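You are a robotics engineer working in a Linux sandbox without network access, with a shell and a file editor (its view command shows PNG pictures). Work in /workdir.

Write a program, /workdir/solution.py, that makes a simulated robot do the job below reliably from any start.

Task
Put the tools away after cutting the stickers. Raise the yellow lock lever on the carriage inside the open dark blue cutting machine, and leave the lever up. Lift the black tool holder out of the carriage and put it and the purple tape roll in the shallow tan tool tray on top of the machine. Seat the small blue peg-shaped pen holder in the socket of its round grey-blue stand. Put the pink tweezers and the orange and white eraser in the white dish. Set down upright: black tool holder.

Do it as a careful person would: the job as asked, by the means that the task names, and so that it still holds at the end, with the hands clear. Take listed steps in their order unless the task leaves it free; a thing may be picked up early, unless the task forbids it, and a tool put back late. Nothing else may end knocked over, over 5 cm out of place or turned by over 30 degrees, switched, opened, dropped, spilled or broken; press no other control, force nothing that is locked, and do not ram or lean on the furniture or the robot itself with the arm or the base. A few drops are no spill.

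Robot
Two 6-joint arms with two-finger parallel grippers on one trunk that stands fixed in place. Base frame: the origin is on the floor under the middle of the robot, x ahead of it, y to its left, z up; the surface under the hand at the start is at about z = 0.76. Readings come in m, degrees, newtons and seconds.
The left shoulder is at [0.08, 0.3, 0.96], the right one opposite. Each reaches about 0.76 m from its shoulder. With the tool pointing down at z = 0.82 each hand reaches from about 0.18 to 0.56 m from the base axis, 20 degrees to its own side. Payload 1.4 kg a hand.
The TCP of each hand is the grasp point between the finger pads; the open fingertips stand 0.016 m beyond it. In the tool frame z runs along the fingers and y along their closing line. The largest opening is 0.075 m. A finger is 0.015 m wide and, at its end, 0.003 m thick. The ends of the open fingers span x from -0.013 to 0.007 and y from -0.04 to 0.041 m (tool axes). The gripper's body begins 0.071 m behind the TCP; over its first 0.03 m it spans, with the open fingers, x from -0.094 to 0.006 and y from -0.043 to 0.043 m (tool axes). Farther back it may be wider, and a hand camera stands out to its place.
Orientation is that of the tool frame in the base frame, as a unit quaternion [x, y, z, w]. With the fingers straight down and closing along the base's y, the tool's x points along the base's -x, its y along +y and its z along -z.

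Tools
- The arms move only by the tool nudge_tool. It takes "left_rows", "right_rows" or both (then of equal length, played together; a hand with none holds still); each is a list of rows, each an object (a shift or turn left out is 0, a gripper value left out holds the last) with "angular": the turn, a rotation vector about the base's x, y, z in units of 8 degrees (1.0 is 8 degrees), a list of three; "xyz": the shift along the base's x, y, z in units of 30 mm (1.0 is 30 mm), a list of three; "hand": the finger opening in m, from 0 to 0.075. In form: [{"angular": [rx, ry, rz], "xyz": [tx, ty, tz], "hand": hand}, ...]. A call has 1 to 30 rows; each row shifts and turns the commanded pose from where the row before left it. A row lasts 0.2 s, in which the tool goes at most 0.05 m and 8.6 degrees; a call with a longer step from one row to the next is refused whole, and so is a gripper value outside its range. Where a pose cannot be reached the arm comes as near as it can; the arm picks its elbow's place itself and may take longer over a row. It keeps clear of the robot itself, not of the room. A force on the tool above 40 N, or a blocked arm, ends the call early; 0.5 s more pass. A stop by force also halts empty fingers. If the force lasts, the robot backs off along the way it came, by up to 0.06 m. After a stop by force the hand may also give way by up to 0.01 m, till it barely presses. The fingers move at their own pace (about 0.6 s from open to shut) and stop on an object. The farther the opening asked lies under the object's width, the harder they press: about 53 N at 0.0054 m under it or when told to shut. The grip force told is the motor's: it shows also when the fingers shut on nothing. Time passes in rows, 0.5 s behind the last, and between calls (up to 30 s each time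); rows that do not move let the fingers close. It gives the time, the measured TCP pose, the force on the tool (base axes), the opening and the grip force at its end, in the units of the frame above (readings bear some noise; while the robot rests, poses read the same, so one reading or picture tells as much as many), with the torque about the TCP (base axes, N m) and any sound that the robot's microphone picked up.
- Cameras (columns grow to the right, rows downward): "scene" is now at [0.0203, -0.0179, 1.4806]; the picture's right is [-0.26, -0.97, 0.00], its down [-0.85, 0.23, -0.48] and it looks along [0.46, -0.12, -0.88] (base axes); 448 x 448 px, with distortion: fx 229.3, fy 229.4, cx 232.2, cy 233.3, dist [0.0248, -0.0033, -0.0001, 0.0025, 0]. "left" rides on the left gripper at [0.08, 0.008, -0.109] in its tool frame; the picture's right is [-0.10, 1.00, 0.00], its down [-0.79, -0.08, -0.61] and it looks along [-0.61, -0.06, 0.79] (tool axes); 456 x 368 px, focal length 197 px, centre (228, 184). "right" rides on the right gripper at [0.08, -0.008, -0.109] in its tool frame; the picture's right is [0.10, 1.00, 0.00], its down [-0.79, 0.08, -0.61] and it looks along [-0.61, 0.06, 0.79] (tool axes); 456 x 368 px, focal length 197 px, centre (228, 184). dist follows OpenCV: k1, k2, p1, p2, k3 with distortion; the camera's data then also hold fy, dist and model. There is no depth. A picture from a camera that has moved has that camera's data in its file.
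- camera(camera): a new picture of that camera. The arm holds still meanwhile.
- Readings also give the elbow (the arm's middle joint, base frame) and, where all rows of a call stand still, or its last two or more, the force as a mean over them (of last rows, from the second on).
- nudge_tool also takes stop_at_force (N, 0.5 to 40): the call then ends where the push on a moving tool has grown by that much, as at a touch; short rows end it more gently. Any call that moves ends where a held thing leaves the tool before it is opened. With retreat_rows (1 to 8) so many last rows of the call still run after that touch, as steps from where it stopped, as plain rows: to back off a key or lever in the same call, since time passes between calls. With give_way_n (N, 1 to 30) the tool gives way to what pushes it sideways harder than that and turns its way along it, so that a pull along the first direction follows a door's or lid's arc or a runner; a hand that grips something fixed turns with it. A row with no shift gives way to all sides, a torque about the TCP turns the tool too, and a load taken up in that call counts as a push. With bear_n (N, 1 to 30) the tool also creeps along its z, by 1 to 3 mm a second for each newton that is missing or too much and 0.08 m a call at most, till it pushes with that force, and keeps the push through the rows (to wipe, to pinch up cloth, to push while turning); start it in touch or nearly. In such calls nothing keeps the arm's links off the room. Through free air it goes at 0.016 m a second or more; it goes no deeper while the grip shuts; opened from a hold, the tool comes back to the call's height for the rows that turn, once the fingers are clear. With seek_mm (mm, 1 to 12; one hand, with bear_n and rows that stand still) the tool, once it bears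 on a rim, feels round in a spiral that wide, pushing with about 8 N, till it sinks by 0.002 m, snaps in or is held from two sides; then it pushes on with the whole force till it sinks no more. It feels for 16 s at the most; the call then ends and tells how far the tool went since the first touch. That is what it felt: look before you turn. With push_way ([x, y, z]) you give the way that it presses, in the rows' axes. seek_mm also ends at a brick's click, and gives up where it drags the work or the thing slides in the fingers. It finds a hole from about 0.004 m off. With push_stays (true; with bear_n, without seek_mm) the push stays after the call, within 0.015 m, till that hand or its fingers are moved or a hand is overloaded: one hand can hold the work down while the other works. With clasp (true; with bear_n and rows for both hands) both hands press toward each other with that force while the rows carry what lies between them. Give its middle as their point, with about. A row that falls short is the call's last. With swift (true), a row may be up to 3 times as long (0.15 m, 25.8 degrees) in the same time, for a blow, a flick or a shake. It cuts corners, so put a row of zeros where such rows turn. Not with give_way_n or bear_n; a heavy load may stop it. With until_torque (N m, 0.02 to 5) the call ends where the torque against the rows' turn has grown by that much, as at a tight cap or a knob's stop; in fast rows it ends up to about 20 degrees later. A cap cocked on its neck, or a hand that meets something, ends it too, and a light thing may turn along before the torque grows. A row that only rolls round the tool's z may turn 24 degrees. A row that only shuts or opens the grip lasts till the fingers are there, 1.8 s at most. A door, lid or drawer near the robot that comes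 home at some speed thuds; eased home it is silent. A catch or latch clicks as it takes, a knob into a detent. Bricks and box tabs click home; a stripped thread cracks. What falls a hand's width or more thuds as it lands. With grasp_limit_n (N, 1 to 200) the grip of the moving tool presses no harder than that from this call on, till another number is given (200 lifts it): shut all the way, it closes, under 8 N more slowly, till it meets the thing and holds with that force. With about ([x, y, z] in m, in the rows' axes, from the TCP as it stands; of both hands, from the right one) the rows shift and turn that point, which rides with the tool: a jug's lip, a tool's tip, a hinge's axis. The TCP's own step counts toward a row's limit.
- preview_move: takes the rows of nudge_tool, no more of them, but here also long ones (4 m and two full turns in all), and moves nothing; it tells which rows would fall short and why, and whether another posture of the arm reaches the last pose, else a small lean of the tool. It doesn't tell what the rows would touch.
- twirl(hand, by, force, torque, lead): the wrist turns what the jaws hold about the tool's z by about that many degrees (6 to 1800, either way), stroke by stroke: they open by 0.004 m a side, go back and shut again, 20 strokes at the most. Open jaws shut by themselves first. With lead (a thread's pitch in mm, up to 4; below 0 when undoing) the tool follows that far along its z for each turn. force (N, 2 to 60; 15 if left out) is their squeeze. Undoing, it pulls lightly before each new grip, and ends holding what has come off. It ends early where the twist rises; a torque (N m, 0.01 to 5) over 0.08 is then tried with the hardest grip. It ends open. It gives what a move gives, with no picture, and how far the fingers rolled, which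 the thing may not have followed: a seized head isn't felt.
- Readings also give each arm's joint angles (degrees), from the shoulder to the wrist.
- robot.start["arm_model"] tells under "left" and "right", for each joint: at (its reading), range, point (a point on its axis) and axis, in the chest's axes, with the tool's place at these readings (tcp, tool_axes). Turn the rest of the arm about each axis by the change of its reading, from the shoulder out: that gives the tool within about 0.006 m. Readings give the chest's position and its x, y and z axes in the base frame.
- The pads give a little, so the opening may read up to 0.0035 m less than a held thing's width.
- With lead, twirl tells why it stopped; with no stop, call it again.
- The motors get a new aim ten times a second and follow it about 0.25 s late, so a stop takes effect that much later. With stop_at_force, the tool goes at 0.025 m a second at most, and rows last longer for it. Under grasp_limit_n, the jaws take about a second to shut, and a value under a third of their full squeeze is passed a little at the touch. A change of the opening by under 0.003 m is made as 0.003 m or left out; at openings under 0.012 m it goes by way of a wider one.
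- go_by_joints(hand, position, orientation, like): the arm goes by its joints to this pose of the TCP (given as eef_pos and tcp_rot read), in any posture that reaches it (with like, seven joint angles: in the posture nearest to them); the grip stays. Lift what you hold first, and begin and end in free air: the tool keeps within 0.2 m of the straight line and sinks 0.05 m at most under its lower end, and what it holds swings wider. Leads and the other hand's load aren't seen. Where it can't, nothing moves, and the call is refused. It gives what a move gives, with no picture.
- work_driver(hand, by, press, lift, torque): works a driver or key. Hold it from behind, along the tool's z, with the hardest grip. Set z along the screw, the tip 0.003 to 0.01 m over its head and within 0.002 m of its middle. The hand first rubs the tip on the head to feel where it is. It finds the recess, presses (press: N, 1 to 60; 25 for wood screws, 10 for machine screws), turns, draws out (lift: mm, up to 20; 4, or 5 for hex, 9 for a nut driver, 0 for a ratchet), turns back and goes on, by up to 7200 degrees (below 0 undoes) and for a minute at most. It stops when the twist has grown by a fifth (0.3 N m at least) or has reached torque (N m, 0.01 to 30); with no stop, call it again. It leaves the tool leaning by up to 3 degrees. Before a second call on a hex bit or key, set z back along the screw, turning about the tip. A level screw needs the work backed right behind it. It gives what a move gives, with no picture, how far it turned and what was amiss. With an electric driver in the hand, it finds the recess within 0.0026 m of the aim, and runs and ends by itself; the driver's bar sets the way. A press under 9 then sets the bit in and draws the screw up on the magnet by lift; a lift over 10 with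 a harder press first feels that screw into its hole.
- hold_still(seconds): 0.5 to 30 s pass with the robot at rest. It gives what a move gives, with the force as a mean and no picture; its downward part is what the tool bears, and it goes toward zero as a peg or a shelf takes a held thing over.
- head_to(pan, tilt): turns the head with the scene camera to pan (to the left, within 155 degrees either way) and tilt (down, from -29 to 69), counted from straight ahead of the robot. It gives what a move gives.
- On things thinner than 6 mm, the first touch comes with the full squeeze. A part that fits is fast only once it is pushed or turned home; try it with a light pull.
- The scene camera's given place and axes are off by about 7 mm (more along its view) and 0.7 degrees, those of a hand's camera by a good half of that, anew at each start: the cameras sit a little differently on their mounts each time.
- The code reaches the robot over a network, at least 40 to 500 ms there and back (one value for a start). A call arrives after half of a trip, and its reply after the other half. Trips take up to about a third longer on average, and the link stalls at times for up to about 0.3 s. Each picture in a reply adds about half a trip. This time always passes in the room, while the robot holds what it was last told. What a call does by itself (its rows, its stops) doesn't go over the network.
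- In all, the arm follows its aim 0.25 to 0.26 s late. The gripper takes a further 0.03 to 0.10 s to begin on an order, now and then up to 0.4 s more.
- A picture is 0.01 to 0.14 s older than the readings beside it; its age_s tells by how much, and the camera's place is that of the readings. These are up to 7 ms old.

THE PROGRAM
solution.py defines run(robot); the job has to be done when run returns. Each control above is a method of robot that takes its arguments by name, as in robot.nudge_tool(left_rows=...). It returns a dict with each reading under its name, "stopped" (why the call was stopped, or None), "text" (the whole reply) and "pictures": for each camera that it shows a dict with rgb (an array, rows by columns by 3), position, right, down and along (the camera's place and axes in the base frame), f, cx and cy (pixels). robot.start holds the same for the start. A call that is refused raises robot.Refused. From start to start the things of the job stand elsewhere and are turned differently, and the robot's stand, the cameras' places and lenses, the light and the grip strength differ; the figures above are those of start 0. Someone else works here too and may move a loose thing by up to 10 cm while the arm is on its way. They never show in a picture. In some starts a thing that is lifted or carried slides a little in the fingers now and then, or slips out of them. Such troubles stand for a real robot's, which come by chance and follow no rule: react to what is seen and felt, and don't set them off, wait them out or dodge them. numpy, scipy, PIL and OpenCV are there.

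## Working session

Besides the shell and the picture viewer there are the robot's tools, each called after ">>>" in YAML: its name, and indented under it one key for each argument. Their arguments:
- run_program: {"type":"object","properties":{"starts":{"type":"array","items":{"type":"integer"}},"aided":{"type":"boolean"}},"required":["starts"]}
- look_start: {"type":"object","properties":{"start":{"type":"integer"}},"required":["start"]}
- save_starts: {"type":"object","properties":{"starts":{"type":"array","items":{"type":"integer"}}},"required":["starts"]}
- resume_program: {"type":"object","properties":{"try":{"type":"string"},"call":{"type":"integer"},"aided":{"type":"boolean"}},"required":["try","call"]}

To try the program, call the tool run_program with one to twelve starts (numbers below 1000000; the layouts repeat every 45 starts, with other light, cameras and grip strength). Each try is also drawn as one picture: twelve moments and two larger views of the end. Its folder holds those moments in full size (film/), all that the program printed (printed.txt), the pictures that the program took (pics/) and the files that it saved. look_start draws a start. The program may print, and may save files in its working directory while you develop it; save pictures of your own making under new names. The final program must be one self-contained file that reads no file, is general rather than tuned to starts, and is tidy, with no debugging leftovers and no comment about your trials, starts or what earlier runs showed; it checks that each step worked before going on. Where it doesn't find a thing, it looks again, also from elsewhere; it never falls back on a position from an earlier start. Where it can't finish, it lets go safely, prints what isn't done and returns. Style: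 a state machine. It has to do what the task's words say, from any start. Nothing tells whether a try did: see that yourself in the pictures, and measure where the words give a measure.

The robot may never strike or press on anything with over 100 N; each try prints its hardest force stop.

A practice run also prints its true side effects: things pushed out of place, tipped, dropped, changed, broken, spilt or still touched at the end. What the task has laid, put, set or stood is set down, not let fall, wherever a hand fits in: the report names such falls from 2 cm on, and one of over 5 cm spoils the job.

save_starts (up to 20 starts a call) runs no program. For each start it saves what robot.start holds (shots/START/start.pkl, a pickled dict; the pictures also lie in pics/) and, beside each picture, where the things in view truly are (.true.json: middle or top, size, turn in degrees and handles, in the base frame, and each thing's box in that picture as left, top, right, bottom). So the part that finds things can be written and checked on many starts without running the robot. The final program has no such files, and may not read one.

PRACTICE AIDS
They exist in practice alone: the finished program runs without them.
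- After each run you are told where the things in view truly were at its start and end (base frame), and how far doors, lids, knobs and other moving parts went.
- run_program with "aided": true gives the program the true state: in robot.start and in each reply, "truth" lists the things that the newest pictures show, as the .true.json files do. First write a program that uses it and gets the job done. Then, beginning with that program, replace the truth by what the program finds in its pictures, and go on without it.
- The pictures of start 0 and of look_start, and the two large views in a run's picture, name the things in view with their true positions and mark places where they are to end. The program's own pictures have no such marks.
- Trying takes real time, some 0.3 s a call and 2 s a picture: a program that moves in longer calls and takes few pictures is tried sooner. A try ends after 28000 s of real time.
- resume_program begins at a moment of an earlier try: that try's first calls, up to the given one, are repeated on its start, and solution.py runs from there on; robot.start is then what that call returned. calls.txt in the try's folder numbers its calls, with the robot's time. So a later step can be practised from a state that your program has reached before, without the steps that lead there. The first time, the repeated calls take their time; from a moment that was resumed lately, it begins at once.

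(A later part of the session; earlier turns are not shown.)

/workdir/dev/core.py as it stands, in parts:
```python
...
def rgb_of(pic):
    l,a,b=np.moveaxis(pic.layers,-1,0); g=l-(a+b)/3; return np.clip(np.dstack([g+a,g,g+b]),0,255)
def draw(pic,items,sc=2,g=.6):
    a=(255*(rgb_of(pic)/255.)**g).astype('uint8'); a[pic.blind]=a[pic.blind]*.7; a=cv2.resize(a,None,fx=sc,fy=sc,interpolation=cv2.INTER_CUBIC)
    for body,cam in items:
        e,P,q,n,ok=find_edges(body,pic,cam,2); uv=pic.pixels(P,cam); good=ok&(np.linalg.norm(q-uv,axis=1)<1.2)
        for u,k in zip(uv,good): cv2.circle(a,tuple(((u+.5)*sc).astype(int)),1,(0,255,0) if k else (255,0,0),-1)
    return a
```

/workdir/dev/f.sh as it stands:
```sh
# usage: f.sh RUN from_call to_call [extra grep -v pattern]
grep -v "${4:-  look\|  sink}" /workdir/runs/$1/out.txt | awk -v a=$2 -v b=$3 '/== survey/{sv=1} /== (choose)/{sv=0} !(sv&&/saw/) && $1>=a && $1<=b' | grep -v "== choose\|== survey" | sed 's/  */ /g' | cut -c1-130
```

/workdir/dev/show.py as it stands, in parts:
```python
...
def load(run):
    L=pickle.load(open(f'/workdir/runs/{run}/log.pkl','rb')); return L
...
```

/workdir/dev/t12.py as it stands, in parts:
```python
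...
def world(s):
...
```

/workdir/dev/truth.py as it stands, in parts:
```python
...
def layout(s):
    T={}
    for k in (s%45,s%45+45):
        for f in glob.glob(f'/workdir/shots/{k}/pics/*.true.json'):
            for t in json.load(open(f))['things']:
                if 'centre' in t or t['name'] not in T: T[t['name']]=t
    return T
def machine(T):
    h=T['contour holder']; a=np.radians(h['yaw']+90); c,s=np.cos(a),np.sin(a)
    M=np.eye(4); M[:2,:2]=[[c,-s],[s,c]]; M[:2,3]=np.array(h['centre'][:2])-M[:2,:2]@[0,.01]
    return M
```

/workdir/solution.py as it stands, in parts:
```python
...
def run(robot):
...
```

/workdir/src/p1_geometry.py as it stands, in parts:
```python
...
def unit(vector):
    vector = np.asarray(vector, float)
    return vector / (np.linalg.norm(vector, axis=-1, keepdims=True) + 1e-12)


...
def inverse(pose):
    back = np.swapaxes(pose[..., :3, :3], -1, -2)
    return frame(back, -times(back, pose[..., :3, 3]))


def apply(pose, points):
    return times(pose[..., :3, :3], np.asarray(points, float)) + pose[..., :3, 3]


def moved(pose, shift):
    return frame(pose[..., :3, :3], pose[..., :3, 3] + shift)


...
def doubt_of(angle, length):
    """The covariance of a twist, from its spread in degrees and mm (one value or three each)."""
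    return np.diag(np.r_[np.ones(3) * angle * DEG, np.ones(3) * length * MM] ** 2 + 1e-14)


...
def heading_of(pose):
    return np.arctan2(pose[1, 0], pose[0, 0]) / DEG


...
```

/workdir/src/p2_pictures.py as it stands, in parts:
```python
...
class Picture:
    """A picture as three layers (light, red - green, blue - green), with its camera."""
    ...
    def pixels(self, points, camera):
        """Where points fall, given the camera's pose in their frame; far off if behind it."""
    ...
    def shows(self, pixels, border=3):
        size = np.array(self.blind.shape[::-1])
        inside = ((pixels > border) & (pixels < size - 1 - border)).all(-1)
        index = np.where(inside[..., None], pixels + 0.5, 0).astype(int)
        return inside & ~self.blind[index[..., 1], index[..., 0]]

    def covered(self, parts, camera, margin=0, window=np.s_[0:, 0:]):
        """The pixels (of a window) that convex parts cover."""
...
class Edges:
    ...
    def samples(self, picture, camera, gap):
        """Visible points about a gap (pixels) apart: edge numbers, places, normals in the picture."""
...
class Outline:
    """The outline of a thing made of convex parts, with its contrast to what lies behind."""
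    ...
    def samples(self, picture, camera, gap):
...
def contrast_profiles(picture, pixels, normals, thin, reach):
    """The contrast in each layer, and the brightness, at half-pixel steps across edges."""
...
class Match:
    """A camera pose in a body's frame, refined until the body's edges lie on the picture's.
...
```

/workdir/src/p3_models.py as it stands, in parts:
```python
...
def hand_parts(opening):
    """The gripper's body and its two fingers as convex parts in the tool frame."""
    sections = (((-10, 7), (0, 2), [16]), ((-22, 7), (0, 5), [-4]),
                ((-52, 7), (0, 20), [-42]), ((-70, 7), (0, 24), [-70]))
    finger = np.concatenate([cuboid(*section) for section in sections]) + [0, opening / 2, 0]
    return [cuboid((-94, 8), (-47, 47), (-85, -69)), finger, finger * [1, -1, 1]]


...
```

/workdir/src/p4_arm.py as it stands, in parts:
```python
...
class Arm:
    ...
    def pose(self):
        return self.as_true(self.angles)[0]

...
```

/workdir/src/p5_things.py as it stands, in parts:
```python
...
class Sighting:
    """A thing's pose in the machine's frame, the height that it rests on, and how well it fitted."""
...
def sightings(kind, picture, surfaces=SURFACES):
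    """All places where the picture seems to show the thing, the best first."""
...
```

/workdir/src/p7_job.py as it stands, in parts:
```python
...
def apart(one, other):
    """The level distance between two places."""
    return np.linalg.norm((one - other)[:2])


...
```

View /workdir/view/a.png

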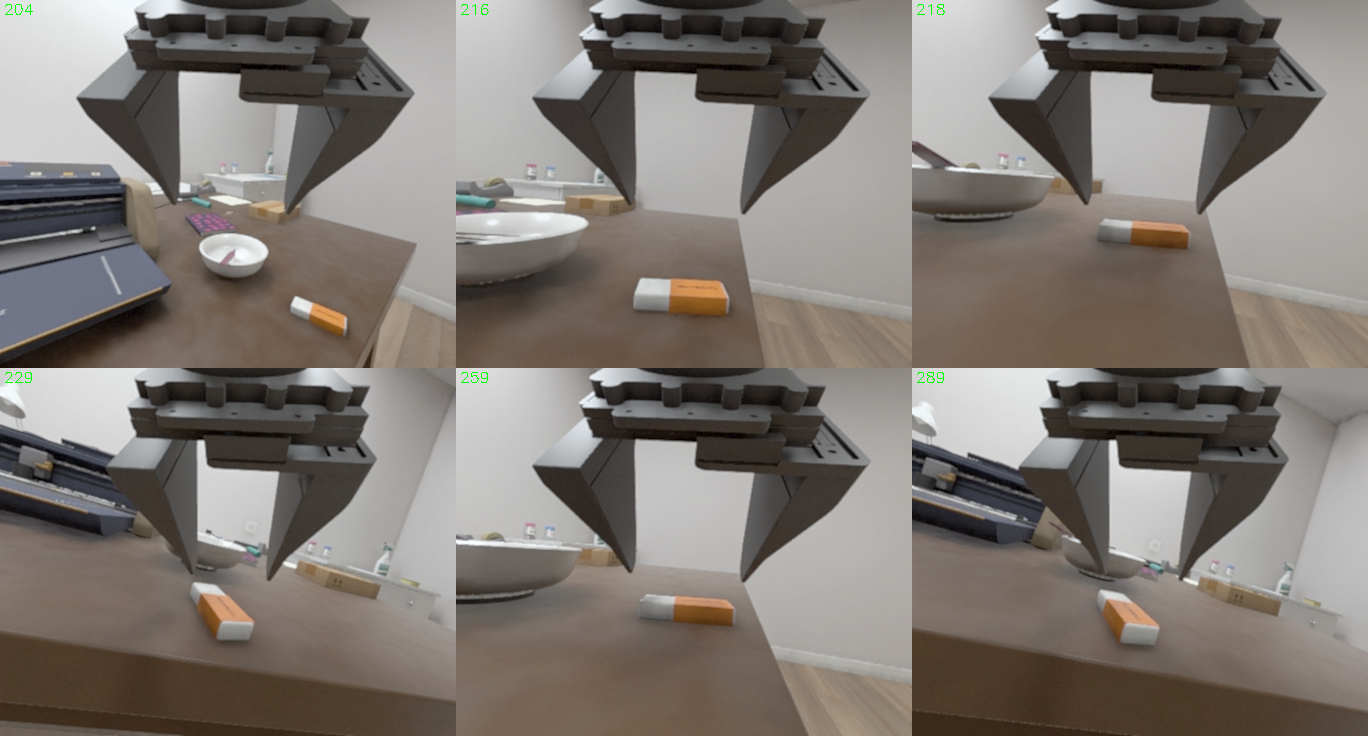

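```bash
cd /workdir/dev && cat > t24.py <<'E'
from t12 import *
D={}
for s in range(45):
    A,th=world(s)
    for k,t in th.items(): D.setdefault(k.name,[]).append((round(min(apart(a.shoulder,t.middle) for a in A)*1e3),s,*np.round(t.middle[:2]*1e3).astype(int).tolist(),round(heading_of(t.pose))))
for k,v in D.items(): print(k,len(v),sorted(v)[::-1][:7],'| near',sorted(v)[:2])
E
python t24.py; cd ..; dev/f.sh 015_start25 60 260 "xxxx" | grep -v "travelled\|== recover\|look .* True" | cut -c1-100 | sed -n 12,100p
```

```text
black tool holder 45 [(711, 22, 0, 10, -90), (711, 20, 0, 10, -90), (711, 12, 0, 10, -90), (684, 41, 0, 10, -90), (684, 37, 0, 10, -90), (684, 35, 0, 10, -90), (684, 32, 0, 10, -90)] | near [(489, 34, 0, 10, -90), (527, 6, 0, 10, -90)]
tape roll 45 [(574, 14, -50, 372, -125), (558, 37, -69, 397, -120), (550, 19, -71, 346, 149), (534, 8, -101, 430, 132), (532, 12, -176, 450, -46), (491, 27, -130, 336, -147), (473, 21, -65, 332, 53)] | near [(215, 26, -220, 282, -31), (226, 17, -293, 305, -145)]
pen holder 45 [(485, 20, -184, 256, -159), (460, 13, -160, 323, 24), (448, 1, -173, 341, 30), (438, 22, -242, 349, 151), (438, 6, -125, 291, 7), (423, 8, -197, 326, 101), (384, 7, -241, 182, 30)] | near [(192, 21, -327, 191, -155), (195, 11, -325, 317, 101)]
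tweezers 40 [(545, 2, -315, -192, -75), (458, 7, -238, -96, -93), (452, 12, -272, -134, 103), (452, 10, -118, -321, 76), (450, 25, -329, -235, 44), (443, 22, -277, -143, -21), (433, 41, -265, -51, -17)] | near [(218, 21, -313, -328, -13), (239, 11, -310, -184, -100)]
eraser 45 [(674, 2, -327, -367, 16), (664, 25, -311, -459, -147), (652, 26, -325, -449, -28), (419, 6, -151, -299, 21), (413, 12, -260, -294, -47), (405, 8, -216, -339, 162), (393, 19, -245, -422, 173)] | near [(178, 34, -296, -406, -31), (189, 11, -330, -288, -166)]
stand 45 [(469, 2, -239, 100, 0), (456, 20, -239, 100, 0), (455, 22, -239, 100, 0), (455, 12, -239, 100, 0), (430, 41, -239, 100, 0), (430, 37, -239, 100, 0), (430, 32, -239, 100, 0)] | near [(235, 34, -239, 100, 0), (280, 6, -239, 100, 0)]
dish 45 [(760, 2, -177, -358, -174), (747, 26, -146, -394, 9), (646, 25, -181, -377, -87), (512, 20, -166, -443, -64), (499, 8, -149, -468, 118), (494, 14, -133, -387, 178), (483, 35, -151, -418, -8)] | near [(296, 34, -222, -287, -165), (332, 39, -187, -304, 141)]
 80 144 not seen tape roll 0.34 [-199.7 294.1 767.5]
 82 147 not seen tape roll None
 84 149 not seen tape roll None
 84 149 == approach tape roll
 84 149 == hunt tape roll
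 86 154 saw tape roll 0.94 [-220 392 768] hd 0 err [3.6 0.9]
 86 154 == approach tape roll
 88 159 saw tape roll 0.92 [-222 392 768] hd 0 err [1.7 0.8]
 88 159 plan left -20/35
 91 163 look left False 0.54 45 [0. 0. 0. 0. 0. 0.]
 91 163 saw tape roll 0.86 [-217 394 768] hd 0 err [6. 2.8]
 91 163 == grasp tape roll
 93 165 look left False 0.49 34 [0. 0. 0. 0. 0. 0.]
 93 165 saw tape roll 0.83 [-214 392 768] hd 0 err [9.5 0.8]
 96 171 sink [-0.2 -0.1 0.2 -0.4 -0.7 7.7]
 97 172 closing [-0.3 -0.1 0.3 0.1 -1. 6.6]
 98 174 closed 43.2 [-0.2 -0.2 0.2 0.6 -0.4 6.6]
 99 177 SLIDE? tool xyz, tilt [11.4 -4.9 0.5 -0.5] w 42.9
 99 177 == carry tape roll
100 183 SLIDE? tool xyz, tilt [11.9 -3.5 -7.9 0.3] w 42.9
101 183 load err [14.1 3.5 2.8] tilt est 5.7 true 6 w 42.9
101 183 == set_down tape roll
105 190 sink [ 0.1 -1. 0.2 3.4 0.9 6.3]
109 197 == check tape roll
111 199 holder match 0.57 12 [-4.2 0.7 0. ]
111 199 doubtful []
114 207 == approach pen holder
116 212 saw pen holder 0.85 [-221 285 785] hd 0 err [0.8 0. ]
116 212 plan left -30/23
119 216 saw pen holder 0.79 [-221 286 785] hd 0 err [0.7 0.8]
119 216 == grasp pen holder
121 218 saw pen holder 0.80 [-195 270 772] hd 147 LYING err [ 26.5 -15. ]
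121 218 SETBACK the pen holder has been moved
124 224 == approach pen holder
127 230 saw pen holder 0.79 [-221 285 785] hd 0 err [1.3 0.1]
127 230 plan left -30/23
130 234 saw pen holder 0.77 [-221 286 785] hd 0 err [0.8 0.8]
130 234 == grasp pen holder
132 236 saw pen holder 0.78 [-222 286 785] hd 0 err [-0.6 0.8]
134 240 closing [-0. 0.1 0. -0.1 0.6 -0.6]
135 241 closed 25.4 [ 0.1 -0.2 -0. 0.3 0.3 -1.1]
136 243 SETBACK the fingers did not get the pen holder
140 251 == approach pen holder
142 255 saw pen holder 0.82 [-220 284 785] hd 0 err [ 1. -0.]
142 255 plan left -60/23
145 261 saw pen holder 0.86 [-221 284 785] hd 0 err [ 0. -0.7]
145 261 == grasp pen holder
147 263 look left False 0.76 31 [0. 0. 0. 0. 0. 0.]
147 263 saw pen holder 0.82 [-221 284 785] hd 0 err [ 0.1 -0.3]
151 269 closing [-0.1 0.1 0.1 -0.4 -0.4 -0.1]
152 270 closed 25.1 [-0.2 0.1 0.2 -0.4 0. -0. ]
153 271 SETBACK the fingers did not get the pen holder
158 283 == approach pen holder
160 288 saw pen holder 0.78 [-220 284 785] hd 0 err [1.4 0.9]
160 288 plan left -0/23
163 292 saw pen holder 0.83 [-221 285 785] hd 0 err [0.6 1.1]
163 292 == grasp pen holder
165 294 saw pen holder 0.80 [-222 285 785] hd 0 err [-0.3 1.4]
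170 301 closing [-0. 0.4 0.3 -2.1 0. -0.7]
171 302 closed 16.5 [ 0.5 -0.9 0.4 2.3 1.6 5.6]
172 304 SLIDE? tool xyz, tilt [-3. -1.7 3.5 7.2] w 16.5
172 304 == carry pen holder
174 310 load err [-5.8 0.9 -2.3] tilt est 0.2 true 7 w 16.5
174 310 saw stand 0.96 [-238 100 775] hd 0 err [ 1.7 -0. ]
174 310 == seat pen holder
176 311 load err [-3.8 1.9 0.7] tilt est 0.3 true 9 w 16.5
176 311 saw stand 0.91 [-238 101 775] hd 0 err [1.5 0.1]
178 315 sink [ 0.2 0.3 -0.1 -0.2 0.1 0.4]
182 326 sink [ 0.1 0.6 -0.2 -1.5 -0.1 -0.1]
183 328 sink [-0. -0.3 0.3 1.3 -0.2 2.3]
187 334 == check pen holder
190 338 saw stand 0.84 [-233 100 775] hd 0 err [-0.7 1.1]
190 338 doubtful []
194 348 == approach tweezers
197 371 saw tweezers 0.84 [-326 -236 763] hd 44 err [ 2.9 -0.6]
197 371 plan left -136/32
200 379 look left False 0.00 0 [0. 0. 0. 0. 0. 0.]
200 379 saw tweezers 0.84 [-344 -246 763] hd 45 err [-14.9 -11. ]
200 379 plan left -135/35
203 391 look left False 0.00 0 [0. 0. 0. 0. 0. 0.]
203 391 saw tweezers 0.84 [-346 -247 763] hd 45 err [-16.6 -11.3]
203 391 == grasp tweezers
205 393 look left False 0.00 0 [0. 0. 0. 0. 0. 0.]
205 393 saw tweezers 0.84 [-345 -246 763] hd 45 err [-15.3 -10.5]
209 400 sink [ 0.1 0.2 -0.1 -0.7 0.1 1.3]
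210 401 sink [ 0.1 0.2 -0.1 -0.4 0.2 3. ]
211 403 sink [ 0.1 0.2 0.1 -0.2 0.2 5.8]
212 404 closing [ 0.1 0.2 0.1 -0.2 0.1 -1. ]
213 405 closed 8.9 [ 0.1 0.2 0.1 -0.3 0.4 -1. ]
```

```bash
cd /workdir/dev && cat ../src/p2*.py | sed -n 60,240p; cat > t25.py <<'E'
from t12 import *
def shot(run,i):
    L=LOG.setdefault(run,None) or pickle.load(open(f'/workdir/runs/{run}/log.pkl','rb')); LOG[run]=L
    n,kw,o=L[i]; e=o['est']; p=Picture(o['pictures'][kw['camera']],e['cast']); p.blind=p.covered(hand_parts(e['opening']),e['mount'],3); p.pose=e['pose']@e['mount']; p.est=e; p.truth={t['name']:t for t in o.get('truth',[])}; p.B=inverse(machine(layout(int(run.split('start')[1])%45))); return p
LOG={}
if __name__=='__main__':
    ims=[]
    for a in sys.argv[1:]:
        r,i=a.split(':'); p=shot(r,int(i)); ims.append(draw(p,[(MACHINE,p.pose)],1.5)[::-1,::-1])
    while len(ims)%2: ims.append(ims[0]*0)
    cv2.imwrite('/workdir/view/a.png',np.vstack([np.hstack(ims[i:i+2]) for i in range(0,len(ims),2)])[...,::-1])
E
python t25.py 015_start25:88 015_start25:93 015_start12:188 015_start2:96
```

```text
        index = np.where(inside[..., None], pixels + 0.5, 0).astype(int)
        return inside & ~self.blind[index[..., 1], index[..., 0]]

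    def covered(self, parts, camera, margin=0, window=np.s_[0:, 0:]):
        """The pixels (of a window) that convex parts cover."""
        mask = np.zeros(self.blind[window].shape, np.uint8)
        for part in parts:
            part = part[apply(inverse(camera), part)[:, 2] > 0.01]
            if len(part) > 2:
                pixels = self.pixels(part, camera) - [window[1].start, window[0].start]
                cv2.fillConvexPoly(mask, cv2.convexHull(np.round(pixels * 8).astype(np.int32)), 1, shift=3)
        return cv2.dilate(mask, np.ones((2 * margin + 1,) * 2, np.uint8)) > 0

    def without(self, parts):
        """A copy that is blind where convex parts lie."""
        rest = copy(self)
        rest.blind = self.blind | self.covered(parts, self.pose, 2)
        return rest


class Edges:
    """Straight edges of a body, each with the contrast expected across it.

    A row holds both ends in mm, the contrast in the three layers, and 1 for a
    thin line or 0 for a step. The blocks are boxes that may hide the edges.
    """

    def __init__(self, rows, blocks=()):
        rows = np.array(rows, float)
        self.start, self.end = rows[:, :3] * MM, rows[:, 3:6] * MM
        self.contrast, self.thin = rows[:, 6:9], rows[:, 9] > 0
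        self.blocks = np.reshape(blocks, (-1, 2, 3)) * MM

    def samples(self, picture, camera, gap):
        """Visible points about a gap (pixels) apart: edge numbers, places, normals in the picture."""
        points = np.linspace(self.start, self.end, 120, axis=1)
        pixels = picture.pixels(points, camera)
        steps = np.gradient(pixels, axis=1)
        keep = picture.shows(pixels, 4)
        run = np.cumsum(np.linalg.norm(steps, axis=2) * keep, axis=1)
        keep &= np.diff((run / gap + 0.5).astype(int), axis=1, prepend=0) > 0
        edge, place = np.nonzero(keep)
        rays = points[edge, place] - camera[:3, 3]
        bounds = (self.blocks[:, :, None] - camera[:3, 3]) / np.where(rays == 0, 1e-9, rays)
        enter, leave = bounds.min(1).max(-1), bounds.max(1).min(-1)
        hidden = (enter < leave) & (leave > 0) & ((1 - enter) * np.linalg.norm(rays, axis=1) > 4 * MM)
        edge, place = edge[~hidden.any(0)], place[~hidden.any(0)]
        normals = unit(steps[edge, place])[:, ::-1] * [-1, 1]
        return edge, points[edge, place], normals, self.contrast[edge], self.thin[edge]


class Outline:
    """The outline of a thing made of convex parts, with its contrast to what lies behind."""

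    def __init__(self, parts, contrast):
        self.parts, self.contrast = parts, np.array(contrast, float)

    def samples(self, picture, camera, gap):
        found, hulls = [], []
        for number, part in enumerate(self.parts):
            pixels = picture.pixels(part, camera).astype(np.float32)
            ring = cv2.convexHull(pixels, returnPoints=False)[:, 0]
            hulls.append(pixels[ring])
            ring = np.r_[ring, ring[0]]
            steps = np.diff(pixels[ring], axis=0)
            run = np.r_[0, np.cumsum(np.linalg.norm(steps, axis=1))]
            for length in np.arange(gap / 4, run[-1], max(gap / 2, run[-1] / 50)):
                i = np.searchsorted(run, length) - 1
                share = (length - run[i]) / (run[i + 1] - run[i])
                point = part[ring[i]] + share * (part[ring[i + 1]] - part[ring[i]])
                found.append((number, *point, -steps[i, 1], steps[i, 0]))
        found = np.reshape(found, (-1, 6))
        pixels = picture.pixels(found[:, 1:4], camera)
        keep = picture.shows(pixels)
        for number, hull in enumerate(hulls):
            depth = np.array([cv2.pointPolygonTest(hull, tuple(p), True) for p in pixels])
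            keep &= (found[:, 0] == number) | (depth < -0.7)
        found = found[keep]
        sector = (np.arctan2(found[:, 5], found[:, 4]) / (45 * DEG) + 4).astype(int)
        return (sector, found[:, 1:4], unit(found[:, 4:]), np.tile(self.contrast, (len(found), 1)),
                np.zeros(len(found), bool))


def contrast_profiles(picture, pixels, normals, thin, reach):
    """The contrast in each layer, and the brightness, at half-pixel steps across edges."""
    offsets = np.arange(-reach - 4, reach + 4.01, 0.5)
    along = np.linspace(-2, 2, 5)[:, None] * (normals[:, ::-1] * [1, -1])[:, None, None]
    grid = pixels[:, None, None] + offsets[:, None, None] * normals[:, None, None] + along
    profile = sample(picture.layers, grid).mean(2)
    step = 4.5 * gaussian_filter1d(profile, 1.8, axis=1, order=1)
    line = -14 * gaussian_filter1d(profile, 2.6, axis=1, order=2, truncate=6)
    light = gaussian_filter1d(profile[..., 0], 5, axis=1) + 15
    return offsets, np.where(thin[:, None, None], line, step), light


def find_edges(body, picture, camera, reach):
    """Searches across the body's edges for the contrast that they should have."""
    edge, points, normals, contrast, thin = body.samples(picture, camera, 7)
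    pixels = picture.pixels(points, camera)
    if not len(edge):
        return edge, points, pixels, normals, thin
    offsets, profile, light = contrast_profiles(picture, pixels, normals, thin, reach)
    response = np.einsum("nok,nk->no", profile, contrast) / (contrast ** 2).sum(1)[:, None]
    before, peak, after = response[:, :-2], response[:, 1:-1], response[:, 2:]
    offsets, strength = offsets[1:-1], peak / light[:, 1:-1]
    fits = (peak > before) & (peak >= after) & (strength > 0.35) & (abs(offsets) <= reach)
    merit = fits * np.minimum(strength, 1) * np.exp(-0.5 * (offsets / reach) ** 2)
    exact = offsets + 0.25 * (before - after) / np.minimum(before - 2 * peak + after, -1e-6)
    best = np.arange(len(edge)), merit.argmax(1)
    return edge, points, pixels + exact[best][:, None] * normals, normals, fits[best]


class Match:
    """A camera pose in a body's frame, refined until the body's edges lie on the picture's.

    The pose is sought as a twist from the guess about the pivot; doubt is that
    twist's covariance. The score is the share of the visible edges that was found.
    """

    def __init__(self, body, picture, guess, doubt, pivot, twist=np.zeros(6), reaches=(5, 3, 2, 2)):
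        self.twist, self.score, self.count = twist, 0.0, 0
        self.camera = twisted(guess, twist, pivot)
        trust = np.linalg.inv(doubt)
        for reach in reaches:
            edge, points, seen, normals, found = find_edges(body, picture, self.camera, reach)
            if found.sum() < 8:
                return
            edge, points, seen, normals = edge[found], points[found], seen[found], normals[found]

            def misses(trial):
                return ((picture.pixels(points, twisted(guess, trial, pivot)) - seen) * normals).sum(1)

            for _ in range(3):
                miss = misses(self.twist)
                slope = np.array([misses(self.twist + d) - miss for d in np.eye(6) * 1e-5]).T / 1e-5
                weight = 1 / (0.4 ** 2 * (1 + np.bincount(edge)[edge] / 8) * (1 + (4 * miss / reach) ** 2))
                self.information = slope.T @ (weight[:, None] * slope)
                self.twist = self.twist - np.linalg.solve(self.information + trust,
                                                          slope.T @ (weight * miss) + trust @ self.twist)
            self.camera = twisted(guess, self.twist, pivot)
        self.count = int((abs(misses(self.twist)) < 1.2).sum())
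        self.score = self.count / len(found)


def rough_twists(body, picture, guess, doubt, pivot):
    """A few distinct twists that lay the edges roughly right, by a shrinking random search."""
    edge, points, normals, contrast, thin = body.samples(picture, guess, 14)
    if len(edge) < 8:
        return []
    random = np.random.default_rng(0)
    scale = np.linalg.cholesky(doubt).T
    weight = np.bincount(edge)[edge] ** -0.5
    contrast = contrast / (contrast ** 2).sum(1)[:, None]
    trials = np.r_[np.zeros((1, 6)), random.normal(size=(3000, 6))]
    for blur, step in ((2.5, 0.3), (1.8, 0.15), (1.2, 0.07), (1.0, 0)):
        twists = trials @ scale
        turned = np.einsum("kji,knj->kni", turn(twists[:, :3]), points - pivot - twists[:, None, 3:])
        pixels = picture.pixels(turned + pivot, guess)
        layers = cv2.GaussianBlur(picture.layers, (0, 0), blur)
        before, on, after = (sample(layers, pixels + s * (1.3 * blur + 0.5) * normals) for s in (-1, 0, 1))
        seen = np.where(thin[:, None], (2 * on - before - after) * 0.8 * blur, (after - before) * 1.1)
        response = (seen * contrast).sum(2) / ((before + on + after)[..., 0] / 3 + 15)
        merit = (np.clip(response, -0.3, 0.9) * picture.shows(pixels)) @ weight / weight.sum()
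        trials = trials[np.argsort(0.003 * (trials ** 2).sum(1) - merit)]
        if step:
            trials = np.r_[trials[:60], np.repeat(trials[:60], 20, 0) + step * random.normal(size=(1200, 6))]
    distinct = []
    for trial in trials[:400]:
        if len(distinct) < 4 and all(abs(trial - other).max() > 0.4 for other in distinct):
            distinct.append(trial)
    return [trial @ scale for trial in distinct]


def search(body, picture, guess, doubt, pivot):
    """The best match of a body that may lie many pixels from where it is expected."""
    twists = rough_twists(body, picture, guess, doubt, pivot) or [np.zeros(6)]
    return max((Match(body, picture, guess, doubt, pivot, twist) for twist in twists),
               key=lambda match: match.score * match.count)
```

View /workdir/view/a.png

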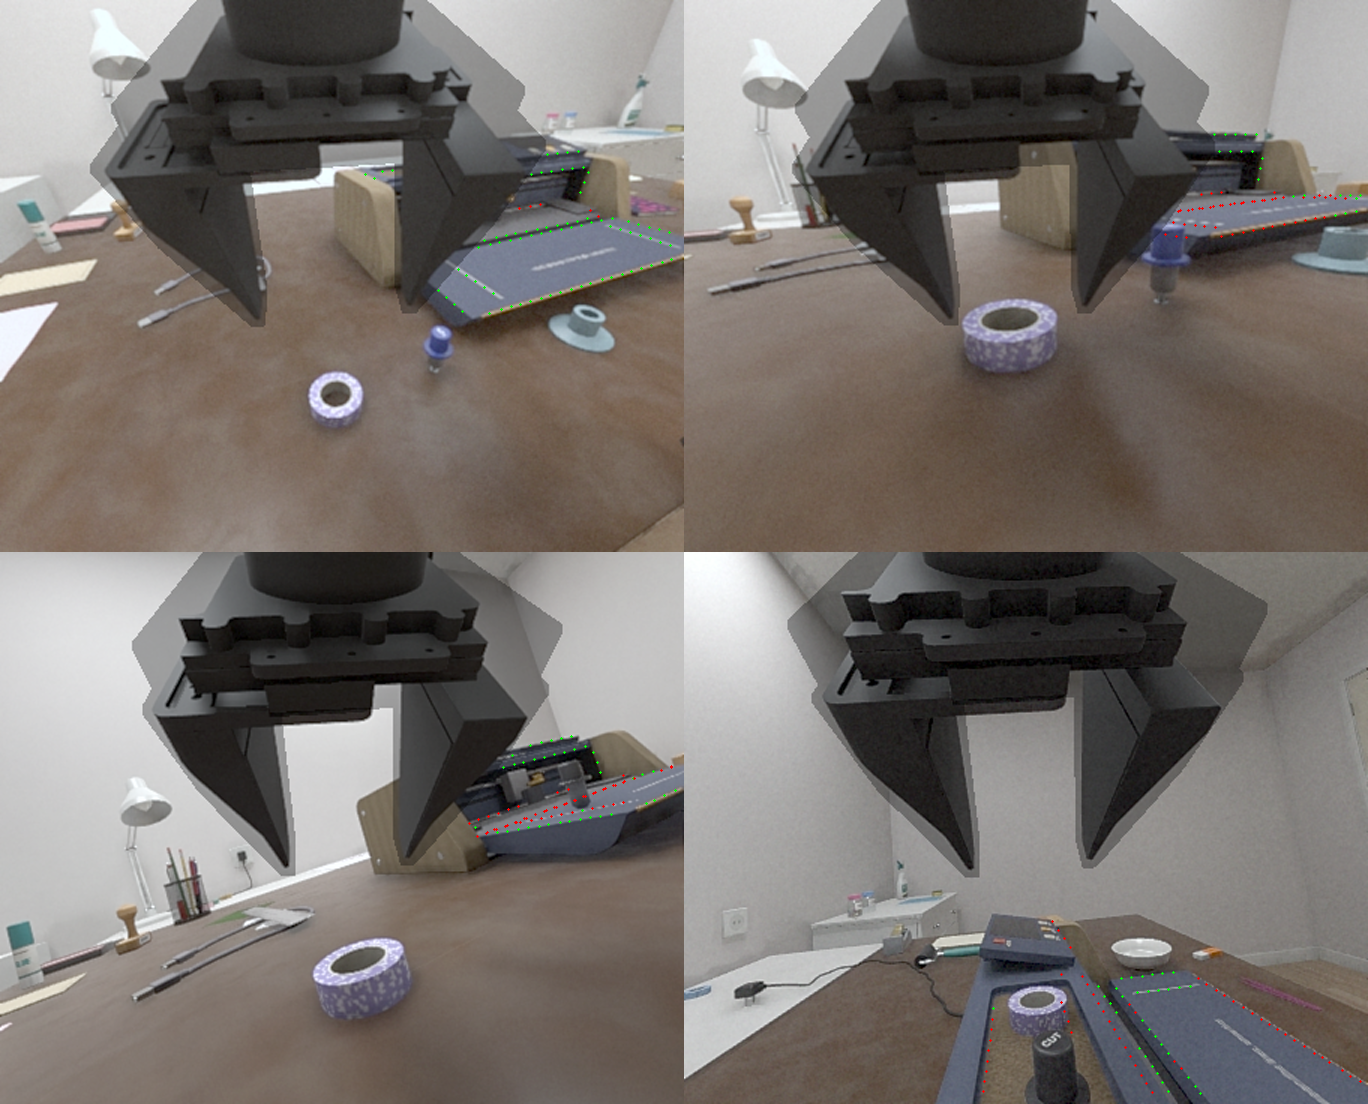

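```bash
cd /workdir/dev && sed -n 1,58p ../src/p2*.py && grep -n "^def \|^class " ../src/p1*.py | tr '\n' ' ' && sed -n '/def doubt_of/,/^$/p;/def lathe/,/^$/p' ../src/p1*.py && cat > t26.py <<'E'
from t25 import *
RUNS=['015_start12','015_start2','015_start25','015_start4']
def cases(kinds,held=False,far=.26):
    for r in RUNS:
        shot(r,[i for i,l in enumerate(pickle.load(open(f'/workdir/runs/{r}/log.pkl','rb'))) if l[0]=='camera' and 'est' in l[2]][0])
        for i,(n,kw,o) in enumerate(LOG[r]):
            if n!='camera' or 'est' not in o or 'sure' not in o['est']: continue
            e=o['est']; T={t['name']:t for t in o.get('truth',[])}
            for k in kinds:
                t=T.get(NAMES[k]); ld=e['load'] and e['load'][0]==k.name
                if not t or 'centre' not in t or bool(ld)!=held: continue
                p=shot(r,i); c=apply(p.B,t['centre'])
                if np.linalg.norm(c-p.pose[:3,3])<far and (held or c[2]<.79) and p.shows(p.pixels(c[None],p.pose),0)[0] or held: yield r[4:],i,k,p,c,t
def refine(s,p,contrast,doubt):
    cam=inverse(s.pose)@p.pose; mid=apply(inverse(s.pose),s.middle)
    m=Match(Outline(s.kind.parts,contrast),p,cam,doubt,mid,reaches=(4,3,2,2))
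    return Sighting(s.kind,p.pose@inverse(m.camera),s.floor,s.score),m
C={TAPE:(0,0,.25),PEN:(0,0,.35),ERASER:(0,.4,-.3),DISH:(.7,0,0),STAND:(0,-.15,.15)}
if __name__=='__main__':
  for k in (TAPE,PEN,ERASER,STAND,DISH):
    print(k.name)
    n=0
    for r,i,k,p,c,t in cases([k],far=.2 if k is not DISH else .3):
        if not p.est['sure']: continue
        if p.est['load']: p.blind|=p.covered([q for kk in K.values() if kk.name==p.est['load'][0] for q in kk.all_parts],inverse(p.est['load'][1])@p.est['mount'],4)
        P=p.pose; out=[]
        for dz in (0,.007,-.007):
            p.pose=moved(P,dz*UP); S=[s for s in sightings(k,p) if apart(s.middle,c)<.05]
            if not S: out.append('none'); continue
            s2,m=refine(S[0],p,C[k],doubt_of((0,0,3 if k is ERASER else 0),(5,5,5)) if S[0].upright else doubt_of(1,5))
            al=unit((c-P[:3,3])*[1,1,0]); f=lambda s:'%4.1f %4.1f'%((s.middle-c)@al*1e3,((s.middle-c)[2]-dz)*1e3)
            out.append(f(S[0])+' > '+f(s2)+' (%.2f)'%m.score)
        n+=1
        if n<=9: print(' ',r,i,'el %.0f'%np.degrees(np.arcsin(unit(P[:3,3]-c)[2])),' | '.join(out))
E
python t26.py
```

```text
# ---------------------------------------------------------------- pictures

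def colour_cast(rgb):
    """The camera's gain in each colour, from the bright grey parts of a picture."""
    pixels = np.asarray(rgb, float).reshape(-1, 3) + 1
    light = pixels.mean(1)
    grey = (pixels.max(1) < 250) & (np.ptp(pixels, axis=1) < 0.25 * light)
    if grey.sum() < 500:
        return np.ones(3)
    grey &= light >= np.percentile(light[grey], 60)
    return np.median(pixels[grey] / light[grey, None], axis=0)


def sample(image, pixels):
    flat = pixels.reshape(-1, 2).astype(np.float32)
    grid = np.r_[flat, np.zeros((1024 - len(flat) % 1024, 2), np.float32)].reshape(-1, 1024, 2)
    values = cv2.remap(image, grid, None, cv2.INTER_LINEAR, borderMode=cv2.BORDER_REPLICATE)
    depth = image.shape[2:]
    return values.reshape(-1, *depth)[:len(flat)].reshape(pixels.shape[:-1] + depth)


class Picture:
    """A picture as three layers (light, red - green, blue - green), with its camera."""

    def __init__(self, shot, cast):
        rgb = (np.asarray(shot["rgb"]) / cast).astype(np.float32)
        self.layers = np.dstack([rgb.mean(2), rgb[..., 0] - rgb[..., 1], rgb[..., 2] - rgb[..., 1]])
        axes = Rotation.from_matrix(np.c_[shot["right"], shot["down"], shot["along"]])
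        self.pose = frame(axes.as_matrix(), shot["position"])
        self.focal = np.array([shot["f"], shot.get("fy", shot["f"])])
        self.centre = np.array([shot["cx"], shot["cy"]]) - 0.5
        self.distortion = np.array(shot.get("dist", np.zeros(5)), float)
        self.blind = np.zeros(rgb.shape[:2], bool)

    def pixels(self, points, camera):
        """Where points fall, given the camera's pose in their frame; far off if behind it."""
        local = (points - camera[:3, 3]) @ camera[:3, :3]
        flat = np.clip(local[..., :2] / np.maximum(local[..., 2:], 1e-4), -3, 3)
        if self.distortion.any():
            k1, k2, p1, p2, k3 = self.distortion
            x, y = np.moveaxis(np.clip(flat, -1.6, 1.6), -1, 0)
            r = x * x + y * y
            radial = 1 + r * (k1 + r * (k2 + r * k3))
            flat = np.stack([x * radial + 2 * p1 * x * y + p2 * (r + 2 * x * x),
                             y * radial + 2 * p2 * x * y + p1 * (r + 2 * y * y)], -1)
        return flat * self.focal + self.centre

    def hits(self, pixel, height):
        """Where the ray through a pixel meets a level plane."""
        flat = cv2.undistortPoints(np.float64([[(pixel - self.centre) / self.focal]]), np.eye(3), self.distortion)
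        ray = self.pose[:3, :3] @ np.r_[flat.ravel(), 1]
        distance = (height - self.pose[2, 3]) / (ray[2] or 1e-9)
        return self.pose[:3, 3] + ray * (distance if distance > 0 else 1e3)

    def shows(self, pixels, border=3):
        size = np.array(self.blind.shape[::-1])
19:def unit(vector): 24:def turn(vector): 29:def frame(rotation=np.eye(3), origin=np.zeros(3)): 36:def times(matrix, vector): 40:def inverse(pose): 45:def apply(pose, points): 49:def moved(pose, shift): 53:def twisted(pose, twist, pivot=None): 60:def twist_between(start, end): 66:def doubt_of(angle, length): 71:def yawed(heading): 75:def heading_of(pose): 79:def aim(heading, lean): 84:def cuboid(xs, ys, zs): 89:def lathe(*rings): def doubt_of(angle, length):
    """The covariance of a twist, from its spread in degrees and mm (one value or three each)."""
    return np.diag(np.r_[np.ones(3) * angle * DEG, np.ones(3) * length * MM] ** 2 + 1e-14)

def lathe(*rings):
    """Points round a convex turned part, from (radius, height) pairs in mm."""
    angles = np.arange(0, 360, 10) * DEG
    return np.concatenate([np.c_[r * np.cos(angles), r * np.sin(angles), angles * 0 + z]
                           for r, z in rings]) * MM
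tape roll
  start12 190 el 12  4.4  0.5 > -5.9  1.9 (0.94) | 35.4 -6.5 > 30.0 -2.5 (0.38) | -26.4  7.5 > -6.4  2.0 (0.94)
  start12 267 el 38  0.9  0.5 > -5.1  4.6 (1.00) |  9.4 -6.5 > -5.0  4.4 (1.00) | -7.8  7.5 > -5.2  4.7 (1.00)
  start12 301 el 24 -0.3  0.5 > -4.8  2.3 (1.00) | 14.4 -6.5 > -4.6  2.2 (1.00) | -15.0  7.5 > -4.9  2.4 (1.00)
pen holder
  start12 351 el 40 -1.2  0.0 > -1.4  0.3 (1.00) |  7.8 -7.0 > -0.5 -0.5 (0.97) | 26.0 -6.4 > 26.9 -11.0 (0.44)
  start2 105 el 37  0.8 -0.4 > -1.2  1.4 (0.92) |  9.8 -7.4 > -0.5  0.8 (0.93) | -8.0  6.6 > -1.9  1.8 (0.93)
  start2 107 el 28  2.5 -0.4 >  2.3 -0.4 (0.96) | 15.7 -7.4 >  6.1 -2.0 (0.96) | -10.0  6.6 >  1.3  0.1 (0.92)
  start2 141 el 71 -0.9 -0.4 > -2.2  2.5 (0.88) |  2.3 -4.0 >  2.2 -2.4 (0.50) | -4.0  6.6 > -2.8  3.9 (0.94)
  start25 121 el 44 30.0 -13.4 > 26.8 -11.9 (0.38) |  5.3 -7.0 > -3.9  3.1 (1.00) | 22.2 -6.4 > 21.5 -7.2 (0.32)
  start25 132 el 43 -1.3  0.0 > -4.1  3.6 (1.00) |  6.7 -7.0 > -3.7  3.2 (1.00) | 23.8 -6.4 > 24.1 -8.8 (0.31)
  start25 165 el 44 -0.8  0.0 > -3.4  2.8 (1.00) |  7.1 -7.0 > -2.7  2.1 (1.00) | 24.3 -6.4 > 24.0 -8.7 (0.32)
eraser
  start12 420 el 52  4.1  0.0 >  5.3  2.9 (0.70) |  8.8 -7.0 > 15.3 -15.8 (0.54) | -1.0  7.0 > -2.4  3.3 (0.72)
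  start12 422 el 43  5.5  0.0 > -0.2  0.7 (0.68) | 12.1 -7.0 > 21.8 -16.9 (0.46) | -1.1  7.0 > -0.4  0.8 (0.66)
stand
  start12 359 el 47  0.6  0.0 >  0.1  1.4 (1.00) |  6.0 -7.0 >  0.2  1.3 (1.00) | -4.8  7.0 >  0.0  1.6 (1.00)
  start2 152 el 28  1.4  0.0 > -1.6  1.1 (0.89) | 12.5 -7.0 >  6.0 -1.4 (0.66) | -9.3  7.0 > -1.7  1.2 (0.89)
  start2 155 el 26  1.0  0.0 > -2.6  1.6 (0.95) | 12.1 -7.0 >  5.1 -0.6 (0.68) | -9.8  7.0 > -3.1  2.1 (0.92)
  start25 176 el 49  1.0  0.0 > -0.3  2.3 (1.00) |  6.1 -7.0 > -0.2  2.1 (1.00) | -4.1  7.0 > -0.3  2.4 (1.00)
  start4 115 el 52  1.0  0.0 > -1.1  3.3 (1.00) |  5.7 -7.0 > -1.1  3.2 (1.00) | -3.6  7.0 > -1.2  3.5 (1.00)
dish
  start12 399 el 53  0.2 -0.5 >  0.2 -0.5 (0.00) |  4.5 -7.5 >  4.5 -7.5 (0.00) | -4.0  6.5 > -4.0  6.5 (0.00)
  start12 401 el 69 -0.9 -0.5 > -0.1  1.4 (1.00) |  2.9 -7.5 > -0.1  1.4 (1.00) | -4.8  6.5 > -0.1  1.4 (1.00)
  start12 411 el 49  1.7 -0.5 > -0.9  1.8 (0.84) |  7.6 -7.5 > -0.8  1.7 (0.84) | -4.1  6.5 > -1.0  1.9 (0.84)
  start12 417 el 46  1.9 -0.5 > -1.0  0.7 (0.74) |  8.7 -7.5 > -0.6  0.5 (0.74) | -5.0  6.5 > -1.6  1.2 (0.72)
  start12 433 el 47  7.5 -0.5 >  7.5 -0.5 (0.00) | 12.6 -7.5 > 12.6 -7.5 (0.00) |  2.6  6.5 >  2.6  6.5 (0.00)
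  start12 435 el 66 -0.1 -0.5 > -0.4  1.4 (1.00) |  4.0 -7.5 > -0.4  1.4 (1.00) | -4.3  6.5 > -0.4  1.4 (1.00)
  start12 449 el 52  1.1 -0.5 > -0.7  1.9 (0.92) |  6.3 -7.5 > -0.7  1.8 (0.94) | -4.0  6.5 > -0.8  2.0 (0.92)
  start12 451 el 48  2.3 -0.5 >  0.1  1.0 (0.80) |  8.3 -7.5 >  0.2  0.9 (0.80) | -3.6  6.5 >  0.0  1.1 (0.80)
  start12 453 el 51  0.9 -0.5 > -1.1  1.7 (0.88) |  6.5 -7.5 > -1.1  1.6 (0.88) | -4.6  6.5 > -1.2  1.8 (0.88)
```

```bash
cd /workdir/dev && python - <<'E'
from t26 import *
T=layout(12)
for n in NAMES.values(): print(n,T[n].get('size'))
ims=[]
for k in (ERASER,TWEEZERS):
  C_=list(cases([k],far=.2)); 
  for r,i,k,p,c,t in C_[::max(1,len(C_)//6)][:6]:
    S=[s for s in sightings(k,p) if apart(s.middle,c)<.05]
    if not S: continue
    s=S[0]; cam=inverse(s.pose)@p.pose; uv=p.pixels(k.points,cam); m=(uv.min(0)+uv.max(0))/2; h=max(np.ptp(uv,axis=0).max()/2+6,30)
    a=(255*(rgb_of(p)/255.)**.7).astype('uint8'); sc=110/h; A=cv2.warpAffine(a,np.float32([[sc,0,110-m[0]*sc],[0,sc,110-m[1]*sc]]),(220,220),flags=cv2.INTER_CUBIC)
    e,P,n,cc,th=Outline(k.all_parts,(1,0,0)).samples(p,cam,7); uv=p.pixels(P,cam)
    for u in uv: cv2.circle(A,tuple(((u-m)*sc+110).astype(int)),0,(0,255,0),-1)
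    off,prof,light=contrast_profiles(p,uv,n,th,2); v=prof/light[...,None]; j=np.linalg.norm(v,axis=2)[:,6:-6].argmax(1)+6; v=v[np.arange(len(j)),j]; col=P[:,0]<(.009 if k is ERASER else .052)
    print(r,i,k.name,'col',np.median(v[col],0),'trim',np.median(v[~col],0) if (~col).any() else '')
    ims.append(A[::-1,::-1])
while len(ims)%6: ims.append(ims[0]*0)
cv2.imwrite('/workdir/view/a.png',np.vstack([np.hstack(ims[i:i+6]) for i in range(0,len(ims),6)])[...,::-1])
E
```

```text
contour holder [0.027, 0.027, 0.05]
washi tape [0.046, 0.045, 0.015]
pen holder [0.027, 0.027, 0.05]
craft tweezers [0.126, 0.01, 0.001]
eraser [0.062, 0.022, 0.012]
holder stand [0.06, 0.06, 0.03]
sorting dish [0.12, 0.117, 0.041]
start12 420 eraser col [ 0.72  0.36 -0.22] trim [ 0.98 -0.09  0.04]
start2 218 eraser col [ 0.02  0.18 -0.11] trim [ 0.21 -0.01  0.01]
start2 246 eraser col [ 0.1   0.27 -0.21] trim [ 0.5  -0.08  0.04]
start2 259 eraser col [-0.19  0.25 -0.15] trim [ 0.27 -0.06  0.02]
start2 287 eraser col [ 0.2   0.28 -0.19] trim [ 0.66 -0.07  0.03]
start2 311 eraser col [ 0.04  0.19 -0.13] trim [ 0.19 -0.01  0.  ]
start12 387 tweezers col [0.61 0.27 0.24] trim [0.06 0.04 0.07]
start12 389 tweezers col [0.52 0.29 0.26] trim [0.15 0.14 0.11]
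start2 179 tweezers col [0.48 0.31 0.27] trim [0.25 0.26 0.23]
start2 181 tweezers col [0.31 0.24 0.19] trim [0.09 0.08 0.05]
start25 200 tweezers col [0.35 0.31 0.28] trim [ 0.06  0.01 -0.01]
start25 203 tweezers col [0.35 0.31 0.29] trim [ 0.07  0.01 -0.01]
```

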